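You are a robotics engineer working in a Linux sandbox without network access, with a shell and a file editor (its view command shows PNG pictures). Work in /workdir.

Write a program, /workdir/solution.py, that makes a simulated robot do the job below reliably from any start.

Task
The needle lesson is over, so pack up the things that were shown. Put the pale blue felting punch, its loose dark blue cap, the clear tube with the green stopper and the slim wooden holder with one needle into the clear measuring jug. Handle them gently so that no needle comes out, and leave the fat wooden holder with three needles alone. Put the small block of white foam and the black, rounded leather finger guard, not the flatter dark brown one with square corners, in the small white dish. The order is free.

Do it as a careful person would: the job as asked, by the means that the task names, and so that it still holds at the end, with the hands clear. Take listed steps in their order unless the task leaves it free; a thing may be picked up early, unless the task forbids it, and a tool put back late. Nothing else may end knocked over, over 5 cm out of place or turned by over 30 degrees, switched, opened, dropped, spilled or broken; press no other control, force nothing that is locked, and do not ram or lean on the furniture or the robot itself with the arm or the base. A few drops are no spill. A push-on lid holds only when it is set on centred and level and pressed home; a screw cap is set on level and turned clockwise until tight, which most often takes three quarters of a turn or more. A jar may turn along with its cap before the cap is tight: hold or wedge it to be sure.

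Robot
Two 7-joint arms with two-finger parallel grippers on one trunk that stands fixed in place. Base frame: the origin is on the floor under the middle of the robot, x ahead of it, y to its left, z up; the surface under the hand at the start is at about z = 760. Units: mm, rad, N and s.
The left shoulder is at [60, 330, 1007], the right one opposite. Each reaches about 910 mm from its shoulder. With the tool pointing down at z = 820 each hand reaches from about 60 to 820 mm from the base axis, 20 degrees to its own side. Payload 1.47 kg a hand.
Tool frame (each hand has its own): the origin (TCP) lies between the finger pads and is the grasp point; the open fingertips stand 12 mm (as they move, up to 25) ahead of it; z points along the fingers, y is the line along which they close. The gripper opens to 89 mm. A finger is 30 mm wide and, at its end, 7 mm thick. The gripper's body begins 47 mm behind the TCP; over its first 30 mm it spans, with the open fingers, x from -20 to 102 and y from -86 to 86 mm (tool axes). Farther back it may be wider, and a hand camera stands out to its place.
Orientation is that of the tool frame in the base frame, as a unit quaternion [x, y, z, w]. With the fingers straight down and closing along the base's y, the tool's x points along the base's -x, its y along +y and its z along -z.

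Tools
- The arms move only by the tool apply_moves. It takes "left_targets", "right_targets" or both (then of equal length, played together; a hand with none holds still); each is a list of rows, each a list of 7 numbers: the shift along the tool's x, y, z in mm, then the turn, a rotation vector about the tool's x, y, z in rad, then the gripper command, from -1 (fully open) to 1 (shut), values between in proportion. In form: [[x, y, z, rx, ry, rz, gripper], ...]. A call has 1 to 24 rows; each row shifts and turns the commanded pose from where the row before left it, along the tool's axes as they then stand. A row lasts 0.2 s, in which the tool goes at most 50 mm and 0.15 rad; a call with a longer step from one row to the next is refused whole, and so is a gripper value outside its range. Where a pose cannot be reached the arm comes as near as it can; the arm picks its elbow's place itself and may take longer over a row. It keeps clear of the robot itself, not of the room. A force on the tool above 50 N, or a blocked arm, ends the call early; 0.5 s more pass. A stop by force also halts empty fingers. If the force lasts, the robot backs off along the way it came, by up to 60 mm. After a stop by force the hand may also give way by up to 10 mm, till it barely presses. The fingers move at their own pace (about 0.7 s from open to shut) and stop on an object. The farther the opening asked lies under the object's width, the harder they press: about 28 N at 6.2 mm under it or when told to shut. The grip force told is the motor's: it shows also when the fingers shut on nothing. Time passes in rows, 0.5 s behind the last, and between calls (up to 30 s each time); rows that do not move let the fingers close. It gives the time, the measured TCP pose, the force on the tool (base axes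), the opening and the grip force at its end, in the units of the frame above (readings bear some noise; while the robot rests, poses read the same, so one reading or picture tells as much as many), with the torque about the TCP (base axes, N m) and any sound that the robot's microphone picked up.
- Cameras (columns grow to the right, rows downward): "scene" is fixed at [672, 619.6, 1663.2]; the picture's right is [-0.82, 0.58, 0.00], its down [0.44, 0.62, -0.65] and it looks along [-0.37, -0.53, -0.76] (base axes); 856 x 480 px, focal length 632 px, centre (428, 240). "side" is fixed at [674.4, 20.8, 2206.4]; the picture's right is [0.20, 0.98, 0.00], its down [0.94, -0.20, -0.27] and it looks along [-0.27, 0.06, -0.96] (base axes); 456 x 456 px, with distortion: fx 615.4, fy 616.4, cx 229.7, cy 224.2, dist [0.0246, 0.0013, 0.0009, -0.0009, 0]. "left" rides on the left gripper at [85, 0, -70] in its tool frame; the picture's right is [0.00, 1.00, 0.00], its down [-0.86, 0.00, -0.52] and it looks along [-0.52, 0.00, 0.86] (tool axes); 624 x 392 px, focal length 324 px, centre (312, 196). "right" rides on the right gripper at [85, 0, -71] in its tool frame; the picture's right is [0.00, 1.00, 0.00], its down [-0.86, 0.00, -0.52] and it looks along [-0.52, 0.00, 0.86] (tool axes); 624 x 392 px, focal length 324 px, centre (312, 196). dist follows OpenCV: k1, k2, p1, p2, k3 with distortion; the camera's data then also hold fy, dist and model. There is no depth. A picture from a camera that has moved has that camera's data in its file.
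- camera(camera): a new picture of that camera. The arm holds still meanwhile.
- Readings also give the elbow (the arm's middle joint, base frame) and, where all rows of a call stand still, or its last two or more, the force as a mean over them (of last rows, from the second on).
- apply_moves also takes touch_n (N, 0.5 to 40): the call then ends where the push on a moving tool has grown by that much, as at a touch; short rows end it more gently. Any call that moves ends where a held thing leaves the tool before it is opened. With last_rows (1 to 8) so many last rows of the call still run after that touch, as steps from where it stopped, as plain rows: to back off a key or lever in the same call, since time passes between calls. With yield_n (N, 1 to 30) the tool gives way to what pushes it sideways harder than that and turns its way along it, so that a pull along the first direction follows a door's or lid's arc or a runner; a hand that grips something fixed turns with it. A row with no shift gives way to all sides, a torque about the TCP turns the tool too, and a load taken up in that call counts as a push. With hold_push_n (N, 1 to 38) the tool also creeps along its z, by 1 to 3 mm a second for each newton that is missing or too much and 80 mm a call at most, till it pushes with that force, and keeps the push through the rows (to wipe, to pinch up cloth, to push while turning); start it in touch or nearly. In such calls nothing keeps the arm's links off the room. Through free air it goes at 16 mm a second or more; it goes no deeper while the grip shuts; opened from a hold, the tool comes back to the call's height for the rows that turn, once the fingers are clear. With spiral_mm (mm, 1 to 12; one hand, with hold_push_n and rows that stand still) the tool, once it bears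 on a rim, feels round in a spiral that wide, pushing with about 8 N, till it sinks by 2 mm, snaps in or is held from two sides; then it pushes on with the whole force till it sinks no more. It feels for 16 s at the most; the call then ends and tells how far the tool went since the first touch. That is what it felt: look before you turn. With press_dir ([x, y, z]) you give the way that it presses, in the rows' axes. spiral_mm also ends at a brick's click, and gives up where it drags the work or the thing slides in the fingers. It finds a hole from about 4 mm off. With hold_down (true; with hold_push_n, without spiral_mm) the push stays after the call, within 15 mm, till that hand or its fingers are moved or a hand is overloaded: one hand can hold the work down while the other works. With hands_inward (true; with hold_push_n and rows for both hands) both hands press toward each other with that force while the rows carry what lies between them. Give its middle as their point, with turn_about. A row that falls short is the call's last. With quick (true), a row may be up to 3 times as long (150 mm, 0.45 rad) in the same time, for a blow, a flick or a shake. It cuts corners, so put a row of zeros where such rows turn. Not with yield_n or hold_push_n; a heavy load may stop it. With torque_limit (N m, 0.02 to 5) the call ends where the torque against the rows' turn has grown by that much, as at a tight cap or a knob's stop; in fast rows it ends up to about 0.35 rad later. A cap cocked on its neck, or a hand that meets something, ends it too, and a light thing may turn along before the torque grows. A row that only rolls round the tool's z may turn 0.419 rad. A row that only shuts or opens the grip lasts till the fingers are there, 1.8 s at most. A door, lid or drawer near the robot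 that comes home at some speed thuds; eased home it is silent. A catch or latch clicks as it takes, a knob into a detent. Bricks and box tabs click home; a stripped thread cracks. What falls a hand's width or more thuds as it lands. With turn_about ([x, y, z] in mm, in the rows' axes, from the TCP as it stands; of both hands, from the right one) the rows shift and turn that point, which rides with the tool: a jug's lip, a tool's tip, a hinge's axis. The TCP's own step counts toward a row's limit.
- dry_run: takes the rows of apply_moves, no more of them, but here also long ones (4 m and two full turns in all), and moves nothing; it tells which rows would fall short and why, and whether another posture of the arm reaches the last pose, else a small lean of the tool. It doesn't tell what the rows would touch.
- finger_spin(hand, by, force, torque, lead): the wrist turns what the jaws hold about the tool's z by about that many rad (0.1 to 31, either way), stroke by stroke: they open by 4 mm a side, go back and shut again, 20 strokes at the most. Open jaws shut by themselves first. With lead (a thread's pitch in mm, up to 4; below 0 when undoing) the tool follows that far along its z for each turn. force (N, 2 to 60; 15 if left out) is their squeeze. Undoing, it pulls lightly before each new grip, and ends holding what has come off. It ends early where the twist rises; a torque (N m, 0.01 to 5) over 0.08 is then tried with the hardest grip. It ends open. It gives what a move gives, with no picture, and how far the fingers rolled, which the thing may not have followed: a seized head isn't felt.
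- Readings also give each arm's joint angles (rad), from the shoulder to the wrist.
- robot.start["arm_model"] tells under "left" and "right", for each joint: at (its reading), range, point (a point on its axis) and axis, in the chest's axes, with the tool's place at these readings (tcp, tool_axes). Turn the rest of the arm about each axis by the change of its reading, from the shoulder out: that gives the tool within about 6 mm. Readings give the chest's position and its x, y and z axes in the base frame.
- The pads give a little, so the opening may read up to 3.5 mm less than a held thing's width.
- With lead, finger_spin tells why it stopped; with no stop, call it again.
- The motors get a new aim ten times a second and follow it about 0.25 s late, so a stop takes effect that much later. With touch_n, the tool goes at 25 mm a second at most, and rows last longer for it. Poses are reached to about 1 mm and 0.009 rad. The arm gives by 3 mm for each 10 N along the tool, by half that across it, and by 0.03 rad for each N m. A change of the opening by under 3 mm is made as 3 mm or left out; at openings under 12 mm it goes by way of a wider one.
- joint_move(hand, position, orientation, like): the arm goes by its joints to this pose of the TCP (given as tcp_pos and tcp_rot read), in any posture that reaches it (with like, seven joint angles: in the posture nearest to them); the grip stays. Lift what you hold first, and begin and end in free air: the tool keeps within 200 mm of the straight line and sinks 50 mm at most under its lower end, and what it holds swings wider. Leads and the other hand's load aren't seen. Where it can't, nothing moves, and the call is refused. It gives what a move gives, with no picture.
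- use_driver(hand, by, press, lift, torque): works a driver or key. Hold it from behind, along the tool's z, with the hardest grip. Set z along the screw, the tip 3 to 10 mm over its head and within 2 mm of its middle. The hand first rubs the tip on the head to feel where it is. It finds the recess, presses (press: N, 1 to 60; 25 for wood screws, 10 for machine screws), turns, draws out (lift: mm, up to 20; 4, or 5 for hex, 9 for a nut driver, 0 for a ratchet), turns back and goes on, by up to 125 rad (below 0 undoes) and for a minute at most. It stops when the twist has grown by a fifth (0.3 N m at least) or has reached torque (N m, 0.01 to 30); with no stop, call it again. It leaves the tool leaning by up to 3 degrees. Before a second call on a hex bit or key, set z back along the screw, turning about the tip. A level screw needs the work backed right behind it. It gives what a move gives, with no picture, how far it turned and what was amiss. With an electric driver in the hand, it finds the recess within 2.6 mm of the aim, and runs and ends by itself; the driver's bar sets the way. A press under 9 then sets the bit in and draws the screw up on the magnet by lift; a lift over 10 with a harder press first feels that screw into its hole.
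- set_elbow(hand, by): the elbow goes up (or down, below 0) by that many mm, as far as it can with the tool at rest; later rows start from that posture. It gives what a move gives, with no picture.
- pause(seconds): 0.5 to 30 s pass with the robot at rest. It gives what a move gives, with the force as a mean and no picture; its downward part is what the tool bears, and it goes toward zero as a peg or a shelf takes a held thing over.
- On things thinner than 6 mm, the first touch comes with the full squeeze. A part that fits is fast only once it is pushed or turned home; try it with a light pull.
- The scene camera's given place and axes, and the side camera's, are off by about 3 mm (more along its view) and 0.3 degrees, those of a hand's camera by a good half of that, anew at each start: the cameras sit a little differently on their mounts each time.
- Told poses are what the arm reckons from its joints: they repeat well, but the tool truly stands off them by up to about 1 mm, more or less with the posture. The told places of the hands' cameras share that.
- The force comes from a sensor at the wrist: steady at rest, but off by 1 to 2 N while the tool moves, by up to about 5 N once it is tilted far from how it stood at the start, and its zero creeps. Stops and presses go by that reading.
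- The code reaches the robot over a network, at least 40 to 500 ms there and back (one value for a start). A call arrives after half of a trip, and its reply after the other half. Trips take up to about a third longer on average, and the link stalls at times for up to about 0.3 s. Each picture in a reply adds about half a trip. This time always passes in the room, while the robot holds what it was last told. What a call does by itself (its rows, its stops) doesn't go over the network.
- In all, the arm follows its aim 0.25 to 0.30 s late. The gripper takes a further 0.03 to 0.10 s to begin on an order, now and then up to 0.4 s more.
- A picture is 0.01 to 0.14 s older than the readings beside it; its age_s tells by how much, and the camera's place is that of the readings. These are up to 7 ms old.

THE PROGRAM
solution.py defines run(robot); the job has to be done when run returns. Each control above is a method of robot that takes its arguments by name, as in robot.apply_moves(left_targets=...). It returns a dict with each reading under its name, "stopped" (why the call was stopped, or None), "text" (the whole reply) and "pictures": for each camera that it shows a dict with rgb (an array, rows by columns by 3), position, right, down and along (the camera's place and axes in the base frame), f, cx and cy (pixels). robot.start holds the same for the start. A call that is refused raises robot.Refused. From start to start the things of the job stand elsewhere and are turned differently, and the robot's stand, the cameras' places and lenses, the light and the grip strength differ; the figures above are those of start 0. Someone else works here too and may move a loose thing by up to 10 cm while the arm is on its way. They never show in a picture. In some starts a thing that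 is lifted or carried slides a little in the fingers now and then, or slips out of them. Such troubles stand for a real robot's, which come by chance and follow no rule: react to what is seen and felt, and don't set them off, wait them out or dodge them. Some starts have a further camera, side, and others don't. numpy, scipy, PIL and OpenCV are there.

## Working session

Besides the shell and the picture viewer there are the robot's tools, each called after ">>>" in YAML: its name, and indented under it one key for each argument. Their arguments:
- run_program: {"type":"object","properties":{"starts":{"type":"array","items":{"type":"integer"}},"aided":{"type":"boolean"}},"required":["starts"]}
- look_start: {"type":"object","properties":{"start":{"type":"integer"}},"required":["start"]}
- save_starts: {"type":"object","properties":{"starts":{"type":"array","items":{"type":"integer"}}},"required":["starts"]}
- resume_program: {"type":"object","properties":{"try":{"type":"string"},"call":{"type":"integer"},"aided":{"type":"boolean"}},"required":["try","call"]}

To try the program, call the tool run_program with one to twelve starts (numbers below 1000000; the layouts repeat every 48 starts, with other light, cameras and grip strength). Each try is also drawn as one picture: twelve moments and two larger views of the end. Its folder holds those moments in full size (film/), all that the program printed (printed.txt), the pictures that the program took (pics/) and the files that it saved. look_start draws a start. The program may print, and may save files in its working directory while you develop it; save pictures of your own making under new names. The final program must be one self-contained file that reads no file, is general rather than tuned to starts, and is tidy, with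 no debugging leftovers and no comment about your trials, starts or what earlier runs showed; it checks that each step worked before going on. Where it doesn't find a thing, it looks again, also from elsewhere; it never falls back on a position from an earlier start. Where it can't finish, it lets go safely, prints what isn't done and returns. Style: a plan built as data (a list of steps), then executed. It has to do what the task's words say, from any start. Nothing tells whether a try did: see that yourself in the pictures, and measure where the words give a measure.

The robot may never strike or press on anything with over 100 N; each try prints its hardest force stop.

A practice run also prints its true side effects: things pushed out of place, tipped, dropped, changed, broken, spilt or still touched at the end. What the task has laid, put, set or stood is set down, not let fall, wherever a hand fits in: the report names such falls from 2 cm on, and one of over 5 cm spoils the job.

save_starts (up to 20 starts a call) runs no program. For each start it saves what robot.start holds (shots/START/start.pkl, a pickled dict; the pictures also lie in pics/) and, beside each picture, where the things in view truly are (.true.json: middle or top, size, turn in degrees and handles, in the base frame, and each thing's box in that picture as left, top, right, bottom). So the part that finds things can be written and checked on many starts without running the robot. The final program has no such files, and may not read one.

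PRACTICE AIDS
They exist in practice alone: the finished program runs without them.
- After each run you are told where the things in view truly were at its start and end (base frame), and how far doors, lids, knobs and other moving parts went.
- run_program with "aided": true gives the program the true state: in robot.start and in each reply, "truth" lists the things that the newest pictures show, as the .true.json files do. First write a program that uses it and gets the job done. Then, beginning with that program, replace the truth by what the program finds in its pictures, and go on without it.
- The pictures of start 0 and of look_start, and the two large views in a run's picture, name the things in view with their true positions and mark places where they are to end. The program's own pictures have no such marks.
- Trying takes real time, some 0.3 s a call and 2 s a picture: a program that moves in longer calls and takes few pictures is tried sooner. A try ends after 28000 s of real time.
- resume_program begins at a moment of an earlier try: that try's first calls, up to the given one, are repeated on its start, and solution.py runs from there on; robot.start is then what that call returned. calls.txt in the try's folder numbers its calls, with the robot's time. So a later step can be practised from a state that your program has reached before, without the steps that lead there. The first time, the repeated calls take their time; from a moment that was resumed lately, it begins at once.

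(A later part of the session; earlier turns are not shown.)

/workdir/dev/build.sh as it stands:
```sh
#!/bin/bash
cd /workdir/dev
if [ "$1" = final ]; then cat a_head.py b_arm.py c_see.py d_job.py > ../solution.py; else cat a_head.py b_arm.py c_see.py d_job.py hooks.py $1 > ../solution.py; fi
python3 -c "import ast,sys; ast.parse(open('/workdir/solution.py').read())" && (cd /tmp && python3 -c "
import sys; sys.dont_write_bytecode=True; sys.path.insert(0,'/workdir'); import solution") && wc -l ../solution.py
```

```bash
cd /workdir/dev; cat c_see.py
```

```text
# ---------------------------------------------------------------- seeing

def ramp(values, zero, one):
    return np.clip((values - zero) / (one - zero), 0.0, 1.0)


class View:
    """A hand camera's picture, with its colours measured against the wood of the table."""

    def __init__(self, shot, pose, gap):
        self.origin = np.array(shot["position"], float)
        self.axes = np.array([shot["right"], shot["down"], shot["along"]], float)
        self.focal, self.middle = shot["f"], np.array([shot["cx"], shot["cy"]]) - 0.5
        logs = np.log(cv2.GaussianBlur(shot["rgb"].astype(np.float32), (0, 0), 0.8) + 10)
        tones = np.dstack([logs.mean(2), logs[..., 0] - logs[..., 1], logs[..., 1] - logs[..., 2]])
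        self.hidden = self.finger_mask(pose, gap, tones.shape[:2])
        light, red, yellow = np.moveaxis(tones - self.wood(tones), 2, 0)
        warm = red + yellow
        rough = cv2.GaussianBlur(np.abs(light - cv2.GaussianBlur(light, (0, 0), 2)), (0, 0), 1)
        maps = {
            "navy": ramp(yellow, -0.38, -0.58),
            "sky": (ramp(yellow, -0.22, -0.32) * ramp(yellow, -0.62, -0.5) * ramp(red, -0.12, -0.2)
                    * ramp(light, -0.7, -0.4)),
            "green": ramp(red, -0.3, -0.55) * ramp(yellow, -0.1, 0.03),
            "grey": ramp(warm, -0.08, -0.24) * ramp(warm, -0.55, -0.45) * ramp(light, 0.35, 0.15)
                    * ramp(light, -0.9, -0.6),
            "ochre": ramp(yellow, 0.02, 0.12) * ramp(yellow, 0.4, 0.3) * ramp(red, -0.15, -0.07),
            "black": ramp(light, -0.55, -0.95) * ramp(np.abs(warm + 0.25), 0.4, 0.25),
            "white": ramp(warm, -0.1, -0.22) * ramp(warm, -0.6, -0.5) * ramp(light, -0.3, -0.05),
            "light": light, "warm": warm, "purple": red - yellow, "rough": rough,
        }
        self.maps = {name: np.where(self.hidden, np.nan, layer).astype(np.float32) for name, layer in maps.items()}

    def finger_mask(self, pose, gap, shape):
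        mask = np.zeros(shape, np.uint8)
        points = finger_points(gap)
        for side in (-1, 1):
            own = points[points[:, 1] * side > 0]
            joint = [(x, side * (gap / 2 + y), fingertip(gap) - z) for x in (-16, 16) for y in (0, 18) for z in (38, 70)]
            for part in (own[own[:, 2] > fingertip(gap) - 44], np.vstack([own[own[:, 2] < fingertip(gap) - 38], joint])):
                cv2.fillConvexPoly(mask, cv2.convexHull(self.project(pose.to_base(part)).astype(np.int32)), 1)
        return cv2.dilate(mask, np.ones((17, 17), np.uint8)) > 0

    def wood(self, tones):
        """The tone of the table top: the commonest among the warm pixels."""
        pixels = tones[::4, ::4][~self.hidden[::4, ::4]]
        pixels = pixels[pixels[:, 0] > np.percentile(pixels[:, 0], 90) - 0.9]
        warm = pixels[:, 1] + pixels[:, 2]
        middle = np.percentile(warm, 80)
        for _ in range(4):
            alike = np.abs(warm - middle) < 0.12
            middle = np.median(warm[alike])
        return np.median(pixels[alike], axis=0)

    def project(self, points):
        local = (points - self.origin) @ self.axes.T
        return self.middle + self.focal * local[..., :2] / np.maximum(local[..., 2:], 1.0)

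    def frames(self, points):
        return np.all(np.abs(self.project(points) - self.middle) < self.middle + 30, axis=-1)

    def sample(self, layer, points):
        """The layer's values where the points (rows by columns by 3) show; NaN where they don't."""
        pixels = self.project(points).astype(np.float32)
        return np.vstack([cv2.remap(self.maps[layer], pixels[first:first + 30000], None, cv2.INTER_LINEAR,
                                    borderValue=np.nan) for first in range(0, len(pixels), 30000)])


def placed(points, places):
    """Points of a thing's own frame, for each place (x, y, z, turn) where it may lie."""
    along = level(places[:, 3])[:, None]
    return (places[:, None, :3] + points[:, :1] * along + points[:, 1:2] * np.cross(UP, along)
            + points[:, 2:] * UP)


def faint(step, least, most):
    """The sign of a step in tone, if it is neither too small to tell nor too large for clear plastic."""
    return np.tanh(step / least) * ramp(np.abs(step), most, 0.63 * most)


def mean_seen(values, unseen):
    return np.nan_to_num(values, nan=unseen).mean(axis=1)


FULL_TURN, HALF_TURN, NO_TURN = np.arange(0.0, 360.0, 10.0), np.arange(0.0, 180.0, 15.0), (0.0,)


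class Model:
    """How a thing looks. Its colour (layer) shows at mark along its axis; least is a sure match's score."""
    upright, mark = False, 0.0

    def __init__(self, layer, height, turns, least):
        self.layer, self.height, self.turns, self.least = layer, height, turns, least

    def likely(self, view, spots):
        return np.nan_to_num(view.sample(self.layer, spots[:, None])[:, 0]) > 0.4

    def credit(self, views, place):
        """A last check of a match, from 0 to 1, on the views that show it best."""
        return 1.0


class Patches(Model):
    """A thing that is known by flat patches of colour with none of that colour round them."""

    def __init__(self, height, turns, least, patches, mark=0.0):
        super().__init__(patches[0][0], height, turns, least)
        self.mark, self.parts = mark, []
        x, y = np.meshgrid(np.arange(-80.0, 80.1, 1.5), np.arange(-69.0, 69.1, 1.5))
        grid = np.stack([x, y, 0 * x], -1).reshape(-1, 3)
        outside = []
        for _, _, profile in patches:
            half = np.array(profile)
            outline = np.vstack([half, half[::-1] * (1, -1)]).astype(np.float32)
            outside.append(-np.array([cv2.pointPolygonTest(outline, p, True) for p in grid[:, :2].tolist()]))
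        shuffle = np.random.default_rng(0).permutation
        for (layer, weight, _), out in zip(patches, outside):
            around = (out > 0) & (out < 5) & (np.min(outside, axis=0) > 0)
            self.parts.append((layer, weight, shuffle(grid[(out <= 0) & (out > -15)])[:500],
                               shuffle(grid[around])[:500]))

    def score(self, view, places, quick):
        count = 40 if quick else None
        return sum(weight * (mean_seen(view.sample(layer, placed(inside[:count], places)), 0.5)
                             - mean_seen(view.sample(layer, placed(around[:count], places)), 0.5))
                   for layer, weight, inside, around in self.parts)


class HolderModel(Patches):
    """Ochre wood on plain ground, which tells it from wicker."""

    def score(self, view, places, quick):
        beside = np.array([(x, y, 0.0) for x in range(-50, 41, 10) for y in (-19, -14, 14, 19)])
        plain = mean_seen(ramp(view.sample("rough", placed(beside, places)), 0.12, 0.06), 0.5)
        return super().score(view, places, quick) * ramp(plain, 0.0, 0.7)


class Capsule(Model):
    """A round-ended thing of one colour, lying or standing, that is known by its outline."""

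    def __init__(self, layer, height, least, radius, half_length, upright=False):
        super().__init__(layer, height, NO_TURN if upright else HALF_TURN, least)
        self.radius, self.half_length, self.upright = radius, half_length, upright

    def outline(self, view, places):
        """Points on the axis, and the ways from them to the outline as the view has it."""
        axis = np.tile(UP, (len(places), 1)) if self.upright else level(places[:, 3])
        ray = places[:, :3] - view.origin
        across = np.cross(ray, axis + 1e-6)
        lengthwise = np.cross(across, ray)
        across, lengthwise = (v[:, None] / np.linalg.norm(v, axis=1)[:, None, None] for v in (across, lengthwise))
        angles = np.radians([*range(-75, 76, 25), 90, 90, 90, 90])
        ends = np.array([1.0] * 7 + [1.0, 0.5, 0.0, -0.5])
        angles, ends = np.r_[angles, angles + np.pi][:, None], np.r_[ends, -ends][:, None]
        return (places[:, None, :3] + ends * self.half_length * axis[:, None],
                np.cos(angles) * lengthwise + np.sin(angles) * across)

    def score(self, view, places, quick):
        spine, outward = self.outline(view, places)
        fit = np.mean([np.nan_to_num(view.sample(self.layer, spine + outward * (self.radius - gap))
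                                     - view.sample(self.layer, spine + outward * (self.radius + gap)))
                       for gap in ((4.5,) if quick else (2.0, 4.0))], axis=0)
        worst = np.sort(fit, axis=1)[:, :4].mean(axis=1)
        return fit.mean(axis=1) if quick else (fit.mean(axis=1) + worst) / 2


class GuardModel(Capsule):
    """Black, rounded leather; the brown guard has a purple tinge and four corners."""

    def score(self, view, places, quick):
        spine, outward = self.outline(view, places)
        tinge = mean_seen(view.sample("purple", spine + outward * 3.0), 0.1)
        return super().score(view, places, quick) * ramp(tinge, 0.34, 0.19)

    def credit(self, views, place):
        return float(ramp(np.median([self.roundness(view, place) for view in views]), 1.2, 1.31))

    @staticmethod
    def roundness(view, place):
        """The dark blob's area over that of the largest four-cornered shape inside it."""
        x, y = np.meshgrid(np.arange(-36.0, 36.1, 0.5), np.arange(-20.0, 20.1, 0.5))
        grid = placed(np.stack([x, y, 0 * x], -1).reshape(-1, 3), place[None]).reshape(*x.shape, 3)
        dark = (np.nan_to_num(view.sample("black", grid)) > 0.5).astype(np.uint8)
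        dark = cv2.morphologyEx(dark, cv2.MORPH_OPEN, np.ones((5, 5), np.uint8))
        blobs = cv2.findContours(dark, cv2.RETR_EXTERNAL, cv2.CHAIN_APPROX_SIMPLE)[0]
        if not blobs:
            return 1.0
        hull = cv2.convexHull(max(blobs, key=cv2.contourArea))
        a, b = hull[:, None] - hull[:, 0], hull[None] - hull[:, 0]
        triangles = (a[..., 0] * b[..., 1] - a[..., 1] * b[..., 0]) / 2
        return cv2.contourArea(hull) / np.ptp(triangles, axis=2).max()


class FoamModel(Model):
    """The block's top: smooth, a cool white, and set off from its ground on all four sides."""

    def __init__(self, size, least):
        super().__init__("white", size[2] / 2, HALF_TURN, least)
        half, rise = np.array([size[0] / 2 - 1, size[1] / 2 - 1, 0.0]), UP * (size[2] / 2 - 1)
        top = np.array([(x, y, 0) for x in np.linspace(-0.75, 0.75, 5) for y in np.linspace(-0.7, 0.7, 4)])
        normals = np.repeat(level(np.arange(0.0, 360.0, 90.0)), 6, axis=0)
        along = np.tile(np.linspace(-0.75, 0.75, 6), 4)[:, None] * np.cross(UP, normals)
        self.top = top * half + rise
        self.inner, self.outer = ((normals + along) * half + normals * by + rise for by in (-2.5, 3.0))

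    def score(self, view, places, quick):
        top, inner, outer = (placed(points, places) for points in (self.top, self.inner, self.outer))
        plain = mean_seen(view.sample("white", top) * ramp(view.sample("rough", top), 0.06, 0.02), 0.0)
        cool = mean_seen(ramp(view.sample("warm", top), -0.27, -0.38), 0.0)
        darker = np.tanh((view.sample("light", inner) - view.sample("light", outer)) / 0.15)
        warmer = np.tanh((view.sample("warm", outer) - view.sample("warm", inner)) / 0.07)
        sides = np.nan_to_num(darker + warmer).reshape(-1, 4, 6).mean(axis=2) / 2
        return plain * (0.5 + 0.5 * cool) * (0.6 * sides.mean(axis=1) + 0.4 * sides.min(axis=1))


class JugModel(Model):
    """Between the circles of rim and foot the clear wall greys what is behind it; rim and floor look cool."""

    def likely(self, view, spots):
        coarse = np.all(np.round(spots[:, :2] / 3) % 2 == 0, axis=1)
        return coarse & np.isfinite(view.sample("light", spots[:, None] + UP * 70)[:, 0])

    def score(self, view, places, quick):
        normals = level(np.arange(0.0, 360.0, 9.0 if quick else 3.0))
        foot = places[:, None, :3] + normals * JUG_FOOT_R + UP * 2
        rim = places[:, None, :3] + normals * JUG_RIM_R + UP * (JUG_RIM_Z - TABLE)
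        wall_normals = normals - UP * (JUG_RIM_R - JUG_FOOT_R) / (JUG_RIM_Z - TABLE)
        seen_from_inside = np.tanh(np.sum((rim - view.origin) * wall_normals, axis=2) / 15)

        def greyed(circle, inner, outer, wall_within):
            within, without = (view.sample("light", circle + normals * by) for by in (inner, outer))
            dimming = np.tanh((np.where(wall_within > 0, without, within) + 0.55) / 0.15)
            return mean_seen(wall_within * dimming * faint(without - within, 0.08, 0.9), 0.0)

        def cooled(circle, inner, outer, weight):
            within, without = (view.sample("warm", circle + normals * by) for by in (inner, outer))
            return mean_seen(weight * faint(without - within, 0.05, 0.33), 0.0)

        spans = (4.5,) if quick else (1.7, 3.5)
        return (0.35 * np.mean([greyed(rim, -span - 0.5, span - 0.5, seen_from_inside) for span in spans], axis=0)
                + 0.25 * np.mean([greyed(foot, -span, span, -seen_from_inside) for span in spans], axis=0)
                + 0.25 * cooled(rim, -0.5, 3.5, 1.0) + 0.15 * cooled(foot, -3.0, 4.0, seen_from_inside > 0))

    @staticmethod
    def handle_turn(views, centre):
        """The way the handle points: a grey tab on one side of the rim, the spout on the other."""
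        turns = np.arange(0.0, 360.0, 5.0)
        places = np.column_stack([np.tile(spot(centre, JUG_RIM_Z), (len(turns), 1)), turns])
        tab = np.array([(x, y, -15.0) for x in range(68, 92, 4) for y in (-5, 0, 5)])
        spout = np.array([(-x, y, -1.0) for x, y in ((63, 0), (66, 0), (70, 0), (63, 7), (63, -7), (61, 14), (61, -14))])
        score = 0.0
        for view in views:
            for layer, points, shift, scale in (("warm", tab, (0, 18, 0), 0.08), ("light", spout, (-12, 3, 0), 0.15)):
                own = view.sample(layer, placed(points, places))
                for side in (-1, 1):
                    step = view.sample(layer, placed(points + np.multiply(shift, (1, side, 1)), places)) - own
                    score = score + mean_seen(faint(step, scale, 5 * scale), 0.0)
        return turns[np.argmax(score)]


def disc(radius):
    return [(-radius * np.cos(a), radius * np.sin(a)) for a in np.linspace(0, np.pi, 15)]


MODELS = {
    "punch": [Patches(14.5, FULL_TURN, 0.45, [("sky", 0.7, ((-36, 14), (19, 14), (20, 12), (30, 12))),
                                              ("grey", 0.3, ((-62, 9), (-38, 9)))]),
              Capsule("sky", 31.0, 0.35, 14.5, 22.0, upright=True)],
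    "cap": [Capsule("navy", 17.0, 0.4, 15.5, 9.0, upright=True), Capsule("navy", 15.5, 0.4, 15.5, 5.5)],
    "tube": [Patches(9.0, FULL_TURN, 0.48, [("green", 0.5, ((-56, 9), (-44, 9))),
                                            ("grey", 0.5, ((-42, 8.5), (44, 8.5)))], mark=-50.0)],
    "holder": [HolderModel(6.0, FULL_TURN, 0.55, [("ochre", 1.0, ((-55, 2.5), (-42, 2.5), (-41, 4), (-30, 5.5),
                                                                  (-18, 4.5), (28, 6.5), (37, 5), (41, 2)))])],
    "guard": [GuardModel("black", 7.0, 0.38, 9.0, 17.0)],
    "foam": [FoamModel((40.0, 29.0, 18.0), 0.42)],
    "dish": [Patches(23.0, NO_TURN, 0.48, [("white", 1.0, disc(52.5))])],
    "jug": [JugModel("light", 0.0, NO_TURN, 0.24)],
}


def rate(model, views, places, quick=False):
    """How well the model matches at each place, by the two views that show it best."""
    scores = np.zeros((len(views), len(places)))
    for own, view in zip(scores, views):
        shown = np.flatnonzero(view.frames(places[:, :3]))
        for first in range(0, len(shown), 5000):
            some = shown[first:first + 5000]
            own[some] = model.score(view, places[some], quick)
    scores.sort(axis=0)
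    return 0.55 * scores[-1] + 0.45 * scores[max(len(views) - 2, 0)]


def refine(model, views, place, free_height=False):
    """Climbs from a place (x, y, z, turn) to the best match nearby."""
    steps = (-1.0, 0.0, 1.0)
    moves = np.array([(x, y, 3 * z, 2 * turn) for x in steps for y in steps
                      for z in (steps if free_height else (0.0,))
                      for turn in (steps if len(model.turns) > 1 else (0.0,))])
    for size in (3.0, 1.5, 0.7, 0.3):
        for _ in range(6):
            places = place + moves * size
            lift = places[:, 2] - TABLE - model.height
            scores = np.where((lift > -6) & (lift < 30), rate(model, views, places), -1.0)
            best = int(np.argmax(scores - 1e-6 * np.abs(moves).sum(axis=1)))
            place = places[best]
            if not moves[best].any():
                break
    clearest = sorted(views, key=lambda view: -rate(model, [view], place[None])[0])[:2]
    return Sighting(model, place, float(scores[best]) * model.credit(clearest, place))


def search(name, views, near=None, reach=0.0, count=4):
    """The best few matches for a thing in the views, the best first; with near, only within reach of it."""
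    matches = []
    for model in MODELS[name]:
        x, y = np.meshgrid(*(np.arange(low, high, 3.0) for low, high in WORK_AREA))
        spots = np.stack([x, y, np.full_like(x, TABLE + model.height)], -1).reshape(-1, 3)
        wanted = np.any([model.likely(view, spots) for view in views], axis=0)
        if near is not None:
            wanted &= np.linalg.norm(spots[:, :2] - near[:2], axis=1) < reach + abs(model.mark)
        if not wanted.any():
            continue
        places = np.column_stack([np.repeat(spots[wanted], len(model.turns), axis=0),
                                  np.tile(model.turns, wanted.sum())])
        places[:, :3] -= model.mark * level(places[:, 3])
        scores = rate(model, views, places, quick=True)
        for _ in range(count):
            if scores.max() < 0.05:
                break
            place = places[np.argmax(scores)]
            matches.append(refine(model, views, place, free_height=name in KINDS and len(views) > 1))
            facing = np.abs(wrap(places[:, 3] - place[3])) < (100 if model.turns is FULL_TURN else 181)
            scores[facing & (np.linalg.norm(places[:, :2] - place[:2], axis=1) < 25)] = -1.0
    return sorted(matches, key=lambda match: -match.score)


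def colour_area(name, view, centre, radius):
    """How many square mm show the thing's colour on a level disc."""
    x, y = np.meshgrid(*[np.arange(-radius, radius + 0.1, 1.0)] * 2)
    values = view.sample(MODELS[name][0].layer, centre + np.stack([x, y, 0 * x], -1))
    return float(np.nansum(values[np.hypot(x, y) < radius]))
```

```bash
cd /workdir/dev; cat d_job.py; cat hooks.py; cat x_fall.py
```

```text
# ---------------------------------------------------------------- the job

SURVEY_SPOTS = ((270.0, 330.0), (420.0, 440.0), (600.0, 200.0), (330.0, 110.0))
LABELS = {"jug": "measuring jug", "dish": "dish", **{name: kind.label for name, kind in KINDS.items()}}
LEAST_AREA = {"punch": 150.0, "cap": 150.0, "tube": 25.0, "holder": 20.0, "guard": 200.0}
# How high the jug's contents may stand with none to three things in it. A held thing is kept above
# that: if it bore on them it would swing in the fingers, and a needle could be levered out on the rim.
PILE_HEIGHTS = (4.0, 44.0, 60.0, 82.0)
ATTEMPTS = 6


class Job:
    """What is known of the table, and the steps that the plan is made of."""

    def __init__(self, robot):
        self.robot = robot
        self.arms = {side: Arm(robot, side) for side in SHOULDER}
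        self.world = {}
        self.leads = {name: [] for name in MODELS}
        self.packed = {}
        self.in_dish = None
        self.source = None

    def free_arm(self, side):
        """The arm of that side, once the other is out of its way."""
        for other in self.arms.values():
            if other.side != side:
                other.park()
        return self.arms[side]

    # ------------------------------------------------------------ finding things

    def survey(self):
        """Looks over the whole table and notes the likely places of all that is still to be handled."""
        views = []
        for side, mirror in (("right", (1, -1)), ("left", (1, 1))):
            arm = self.free_arm(side)
            views += [arm.look_at(np.multiply(target, mirror), SURVEY_Z) for target in SURVEY_SPOTS]
        for name in MODELS:
            if name not in self.packed:
                matches = self.loose(name, search(name, views))
                self.leads[name] = [match.centre for match in matches if match.score > 0.4 * match.model.least]
                if self.leads[name] and (matches[0].sure or name not in self.world):
                    self.note(name, matches[0], views)

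    def loose(self, name, matches):
        """The matches that lie outside the jug and the dish."""
        vessels = [self.world[vessel] for vessel in ("jug", "dish") if vessel in self.world and name in KINDS]
        return [match for match in matches if all(apart(match.centre, vessel.centre) > 48 for vessel in vessels)]

    def note(self, name, seen, views):
        """Keeps a sighting; a thing that seems to be within a few mm of the table lies on it."""
        if name == "jug":
            seen.place[3] = JugModel.handle_turn(views, seen.centre)
        elif seen.centre[2] - seen.model.height < TABLE + 7:
            seen = refine(seen.model, views, np.r_[spot(seen.centre, TABLE + seen.model.height), seen.place[3]])
        self.world[name] = seen

    def inspect(self, arm, name, lead):
        """Looks closely for the thing round a place, from two sides; tells whether it is there."""
        for _ in range(2):
            height = SURVEY_Z - 30 if name == "jug" else CLOSE_Z
            views = [arm.look_at(lead, height, aside) for aside in (-45.0, 45.0)]
            matches = self.loose(name, search(name, views, lead, 150.0))
            if not matches or matches[0].score < 0.6 * matches[0].model.least:
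                return False
            if apart(matches[0].centre, lead) < 40:
                break
            lead = matches[0].centre
        if matches[0].sure:
            self.note(name, matches[0], views)
        return matches[0].sure

    def locate(self, side, name):
        """Finds a thing afresh: where it last was, then at the other likely places, then all over the table."""
        for again in (False, True):
            if again:
                self.survey()
            tried = []
            for lead in self.leads[name]:
                if all(apart(lead, other) > 50 for other in tried):
                    tried.append(lead)
                    if self.inspect(self.free_arm(side), name, lead):
                        self.leads[name].insert(0, self.world[name].centre)
                        return self.world[name]
        self.world.pop(name, None)
        raise NotFound(f"the {LABELS[name]} was not found")

    def follow(self, name, view):
        """Checks in one picture that a jug or dish still stands where it did; gives how far it is from there."""
        seen = self.world[name]
        here = refine(seen.model, [view], seen.place)
        best = max([here] + search(name, [view], seen.centre, 130.0, count=2), key=lambda match: match.score)
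        if apart(best.centre, here.centre) > 8 and best.score > here.score + 0.08:
            self.leads[name].insert(0, best.centre)
            return apart(best.centre, seen.centre)
        return apart(here.centre, seen.centre) if here.score > 0.4 * seen.model.least else 0.0

    def lies_in(self, arm, name, vessel):
        """Looks into the jug or dish for the thing."""
        centre = self.world[vessel].centre
        if vessel == "jug":
            view = arm.look_at(centre, SURVEY_Z - 30)
            return colour_area(name, view, spot(centre, TABLE + 50), 54.0) > LEAST_AREA[name]
        view = arm.look_at(centre, CLOSE_Z)
        if name != "foam":
            return colour_area(name, view, spot(centre, TABLE + 12), 44.0) > LEAST_AREA[name]
        matches = [match for match in search(name, [view], centre, 30.0) if apart(match.centre, centre) < 36]
        if matches and matches[0].score > 0.3:
            self.in_dish = matches[0]
        return self.in_dish is not None

    # ------------------------------------------------------------ handling things

    def drops(self, arm, name, load, tilt, vessel):
        gap = KINDS[name].width + 9
        if vessel == "dish":
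            return plan_dish_drops(arm, load, gap, self.world["dish"], self.in_dish, tilt)
        pile = PILE_HEIGHTS[list(self.packed.values()).count("jug")]
        return plan_jug_drops(arm, load, gap, self.world["jug"], JUG_FLOOR_Z + pile)

    def choose_grasp(self, arm, name, vessel, shunned):
        """The best grasp that is in reach, lets the thing into the vessel and hasn't just been blocked."""
        for grasp in plan_grasps(arm, name, self.world)[:40]:
            if any(grasp.like(other) for other in shunned):
                continue
            load = grasp.pose.to_tool(surface(name, self.world[name]))
            if (arm.can_reach(*arm.way_to(grasp.hover, SAFE_Z), grasp.hover, grasp.pose)
                    and self.drops(arm, name, load, grasp.pose.tilt, vessel)):
                return grasp
        raise Trouble(f"there is no clear way to grasp the {LABELS[name]}")

    def approach(self, arm, name, grasp):
        """Brings the open hand just over the thing; gives the grasp as corrected by a last close picture."""
        seen = self.world[name]
        arm.command = 1 - 2 * grasp.gap / FULL_GAP
        arm.travel(grasp.hover)
        if arm.move(grasp.hover, step=20.0, touch_n=8.0) or arm.miss(grasp.hover) > 8:
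            raise Blocked(f"the hand did not get down to the {LABELS[name]}")
        close = refine(seen.model, [arm.picture()], seen.place)
        turned = close.place[3] - seen.place[3]
        if close.score < 0.7 * seen.model.least or apart(close.centre, seen.centre) > 10 or abs(turned) > 12:
            raise Trouble(f"the {LABELS[name]} is no longer where it was")
        self.world[name] = close
        pose = grasp_pose(arm, name, close, grasp.pose.heading + turned, grasp.pose.tilt)
        return Grasp(pose, grasp.gap, grasp.approach, grasp.cost)

    def pick(self, arm, name, grasp):
        """Takes the thing and lifts it a little; gives its outside as points in the tool frame."""
        kind = KINDS[name]
        arm.move(grasp.hover)
        if arm.move(grasp.pose, step=12.0, touch_n=6.0):
            if arm.miss(grasp.pose) > 7:
                raise Blocked(f"the fingers met something on their way round the {kind.label}")
            arm.move(arm.pose().shifted(UP * 1.5))
        for narrower in (0.0, 8.0):
            arm.set_gap(max(kind.width - kind.squeeze - narrower, 3.0))
            if arm.holds():
                break
        else:
            raise Trouble(f"the fingers shut on nothing where the {kind.label} was seen")
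        self.source = arm.pose()
        load = self.source.to_tool(surface(name, self.world.pop(name)))
        arm.move(grasp.hover, step=15.0)
        self.check_hold(arm, name)
        return load

    def check_hold(self, arm, name):
        if not arm.holds():
            self.leads[name].insert(0, arm.pose().at)
            raise Slipped(f"the {LABELS[name]} slipped out of the fingers")

    def carry(self, arm, name, goal, height):
        try:
            arm.travel(goal, height, step=30.0)
        finally:
            self.check_hold(arm, name)

    def deliver(self, arm, name, load, vessel):
        """Carries the held thing over the vessel, lowers it as far as it goes, and lets go."""
        tilt = self.source.tilt
        for attempt in range(4):
            if attempt:
                self.locate(arm.side, vessel)
            for drop in self.drops(arm, name, load, tilt, vessel):
                height = self.carrying_height(arm, load, drop, vessel)
                if arm.can_reach(*arm.way_to(drop, height), drop):
                    break
            else:
                raise Trouble(f"the {LABELS[name]} can't be brought into the {LABELS[vessel]} as it is held")
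            self.carry(arm, name, drop, height)
            over = arm.pose()
            if self.follow(vessel, arm.picture()) < 9 and self.lower(arm, name, drop, vessel):
                arm.set_gap(max(KINDS[name].width, arm.read("finger_gap") + 3) + 9)
                arm.move(over, step=25.0)
                return
            arm.move(over, step=25.0)
            self.check_hold(arm, name)
        raise Trouble(f"the {LABELS[name]} would not go into the {LABELS[vessel]}")

    def carrying_height(self, arm, load, drop, vessel):
        """The TCP's height at which the load clears the jug's rim, or, to the dish, all that is on the way."""
        hang = max(pose.at[2] - pose.to_base(load)[:, 2].min() for pose in (arm.pose(), drop))
        high = JUG_RIM_Z + 35 + hang
        if vessel == "jug":
            return high
        low = TABLE + 80 + hang
        points = np.vstack([load, hand_points(FULL_GAP / 2)])
        return low if way_clearance(arm.way_to(drop, low), points, self.world) > 30 else high

    def lower(self, arm, name, drop, vessel):
        """Goes down till the drop pose or a touch; tells whether the thing is then inside the vessel."""
        arm.move(drop, step=12.0, touch_n=3.0)
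        self.check_hold(arm, name)
        return arm.miss(drop) < (22 if vessel == "jug" else 14) and self.follow(vessel, arm.picture()) < 15

    def withdraw(self, arm):
        """Sets a held thing back where it came from, lets go and lifts the hand clear."""
        if arm.holds():
            arm.move(*arm.way_to(self.source, SAFE_Z + 40), step=30.0)
            arm.move(self.source, step=12.0, touch_n=4.0)
        arm.set_gap(min(arm.read("finger_gap") + 14, FULL_GAP))
        arm.move(arm.pose().at_height(max(arm.pose().at[2], SAFE_Z)), step=25.0)

    # ------------------------------------------------------------ the plan's steps

    def put(self, side, name, vessel):
        """Puts a thing in the jug or dish, and tries again for as long as that makes sense."""
        shunned, carried = [], False
        for _ in range(ATTEMPTS):
            arm, grasp = self.free_arm(side), None
            try:
                self.locate(side, vessel)
                if carried and self.lies_in(arm, name, vessel):
                    break
                self.locate(side, name)
                grasp = self.choose_grasp(arm, name, vessel, shunned)
                load = self.pick(arm, name, self.approach(arm, name, grasp))
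                carried = True
                self.deliver(arm, name, load, vessel)
                if self.lies_in(arm, name, vessel):
                    break
                raise Trouble(f"the {LABELS[name]} does not show in the {LABELS[vessel]}")
            except (Trouble, self.robot.Refused) as trouble:
                self.withdraw(arm)
                if isinstance(trouble, NotFound):
                    raise
                if isinstance(trouble, Blocked):
                    shunned.append(grasp)
                print(f"Trying again: {trouble}.")
        else:
            raise Trouble(f"it failed {ATTEMPTS} times")
        self.packed[name] = vessel

    def stand_clear(self):
        for arm in self.arms.values():
            arm.park()


PLAN = [
    ("look over the table", Job.survey, ()),
    ("put the cap in the jug", Job.put, ("left", "cap", "jug")),
    ("put the needle tube in the jug", Job.put, ("left", "tube", "jug")),
    ("put the punch in the jug", Job.put, ("left", "punch", "jug")),
    ("put the slim holder in the jug", Job.put, ("left", "holder", "jug")),
    ("put the foam block in the dish", Job.put, ("right", "foam", "dish")),
    ("put the black finger guard in the dish", Job.put, ("right", "guard", "dish")),
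    ("take the hands clear", Job.stand_clear, ()),
]


def run(robot):
    job = Job(robot)
    undone = []
    for words, step, arguments in PLAN:
        try:
            step(job, *arguments)
        except (Trouble, robot.Refused) as trouble:
            undone.append(f"{words} ({trouble})")
    print("Not done: " + "; ".join(undone) if undone else "Everything is packed up.")

# ---- development hooks (not part of the final program)
import pickle as _pk, time as _time, sys as _sys
class _Spy:
    def __init__(s,r):
        s._r=r; s.start=r.start; s.Refused=r.Refused; s.log=[]; s.truth={}
        s._note('start',{},r.start)
    def _tag(s):
        f=_sys._getframe(); t=[]
        while f:
            if isinstance(f.f_locals.get('self'),Job):
                n=f.f_locals.get('name'); t.append(f.f_code.co_name+(' '+n if n and f.f_code.co_name!='survey' else ''))
            f=f.f_back
        return t[0] if t else ''
    def _note(s,n,k,x):
        for t in x.get('truth') or []: s.truth[t['name']]=t
        y=dict(x)
        if n=='start': y['pictures']={}
        s.log.append((n,s._tag(),k,y))
        if n!='start' and x.get('stopped'): print('  stopped',s._tag(),x['stopped'])
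        if n=='joint_move': print('  JOINT',k['like'],x[k['hand']+'_joint angles'],x[k['hand']+'_tcp_pos'],k['position'])
        if n=='dry_run' and x['text']!='every row is in reach': print('  dry',s._tag(),x['text'][:200])
        if 'heard' in x.get('text',''): print('  heard',s._tag(),x['text'].split('heard')[1][:40].split('\n')[0])
    def __getattr__(s,n):
        f=getattr(s._r,n)
        def g(**k):
            x=f(**k); s._note(n,k,x); return x
        return g
def _fmt(x):
    if isinstance(x,Sighting): return f'S({np.round(x.place,1).tolist()} {x.score:.2f}{" up" if x.model.upright else ""})'
    if isinstance(x,Pose): return f'P({np.round(x.at).tolist()} {x.heading:.0f} {x.tilt:.0f})'
    if isinstance(x,Grasp): return f'G({_fmt(x.pose)} {x.gap} {x.cost:.1f})'
    if isinstance(x,list): return '['+' '.join(map(_fmt,x[:3]))+']'
    if isinstance(x,(float,np.floating)): return f'{x:.1f}'
    if isinstance(x,(str,bool,np.bool_,int)): return str(x)
    return ''
def _trace(f,pre=None):
    def g(*a,**k):
        r=f(*a,**k); print(f.__name__,*[x for x in map(_fmt,[x for x in a if not isinstance(x,list)]) if x],'->',_fmt(r),pre(*a) if pre else ''); return r
    return g
search=_trace(search); colour_area=_trace(colour_area)
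for _n in('follow','choose_grasp','carrying_height'): setattr(Job,_n,_trace(getattr(Job,_n)))
Job.approach=_trace(Job.approach,lambda s,a,n,g:_fmt(s.world[n]))
Job.note=_trace(Job.note,lambda s,n,*a:_fmt(s.world[n]))
Job.pick=_trace(Job.pick,lambda s,a,*r:(a.read('finger_gap'),a.read('grasp_force')))
Job.lower=_trace(Job.lower,lambda s,a,n,d,v:(round(a.miss(d),1),a.read('finger_gap'),a.read('grasp_force')))
_mv=Arm.move
def _move(s,*w,**k):
    r=_mv(s,*w,**k)
    if not r and s.miss(w[-1])>4: print('  MISS',round(s.miss(w[-1]),1),_fmt(w[-1]),s.read('joint angles'))
    return r
Arm.move=_move
_run=run
def run(robot):
    import builtins,traceback
    global SPY,print
    t0=_time.time(); c0=_time.process_time()
    out=open('notes.txt','w')
    def note(*a):
        builtins.print(f'[{len(SPY.log)-1}]',*a,file=out); out.flush()
        if str(a[0]).startswith(('Trying','Not done','Everything')): builtins.print(*a)
    print=note; SPY=_Spy(robot)
    try: _run(SPY)
    except Exception: note(traceback.format_exc()); builtins.print('CRASH')
    finally:
        note('real',round(_time.time()-t0),'cpu',round(_time.process_time()-c0))
        _pk.dump(SPY.log,open('log.pkl','wb'))

# experiment: how high a fall do the things stand?
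def _fall(job,name,heights):
    arm=job.free_arm('left')
    job.locate('left','jug'); jug=job.world['jug'].centre
    spots=[np.array([x,y,0.]) for x,y in((450,130),(430,250),(450,40),(400,380))]
    at=max(spots,key=lambda p:min(apart(p,jug)-60,200)-0.01*abs(p[1]-130))
    for h in heights:
        try:
            job.locate('left',name)
            g=job.choose_grasp(arm,name,'jug',[])
            load=job.pick(arm,name,job.approach(arm,name,g))
            p=Pose(at.copy(),arm.outward(at),-15 if name!='punch' else -5)
            p=p.at_height(TABLE+h-p.to_base(load)[:,2].min())
            job.carry(arm,name,p,1010); arm.move(p,step=20.)
            arm.set_gap(KINDS[name].width+9); SPY.pause(seconds=1.0)
            arm.move(arm.pose().at_height(max(SAFE_Z,arm.pose().at[2])))
            job.leads[name].insert(0,at)
            print('FALL',name,h,g.pose.tilt,SPY.truth[_N[name]]['centre'])
        except Trouble as t:
            print('TROUBLE',t); job.withdraw(arm)
_N={'punch':'seven-needle felting punch','cap':'punch cap','tube':'spare needle tube','holder':'slim wooden needle holder','guard':'leather finger guard','foam':'white foam block','jug':'measuring jug','dish':'sorting dish'}
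import random as _r
_which=None
def _exp(job):
    x=round(SPY.truth['spare needle tube']['centre'][0]); y=round(SPY.truth['spare needle tube']['centre'][1])
    k=(round(SPY.truth['measuring jug']['centre'][0])+round(SPY.truth['measuring jug']['centre'][1]))%4
    name=('holder','tube','holder','punch')[k]
    _fall(job,name,(50,70,90,110,140,170,200))
PLAN=[PLAN[0],('exp',_exp,()),PLAN[-1]]
```

```bash
cd /workdir/dev; ./build.sh
```

```text
1172 ../solution.py
```

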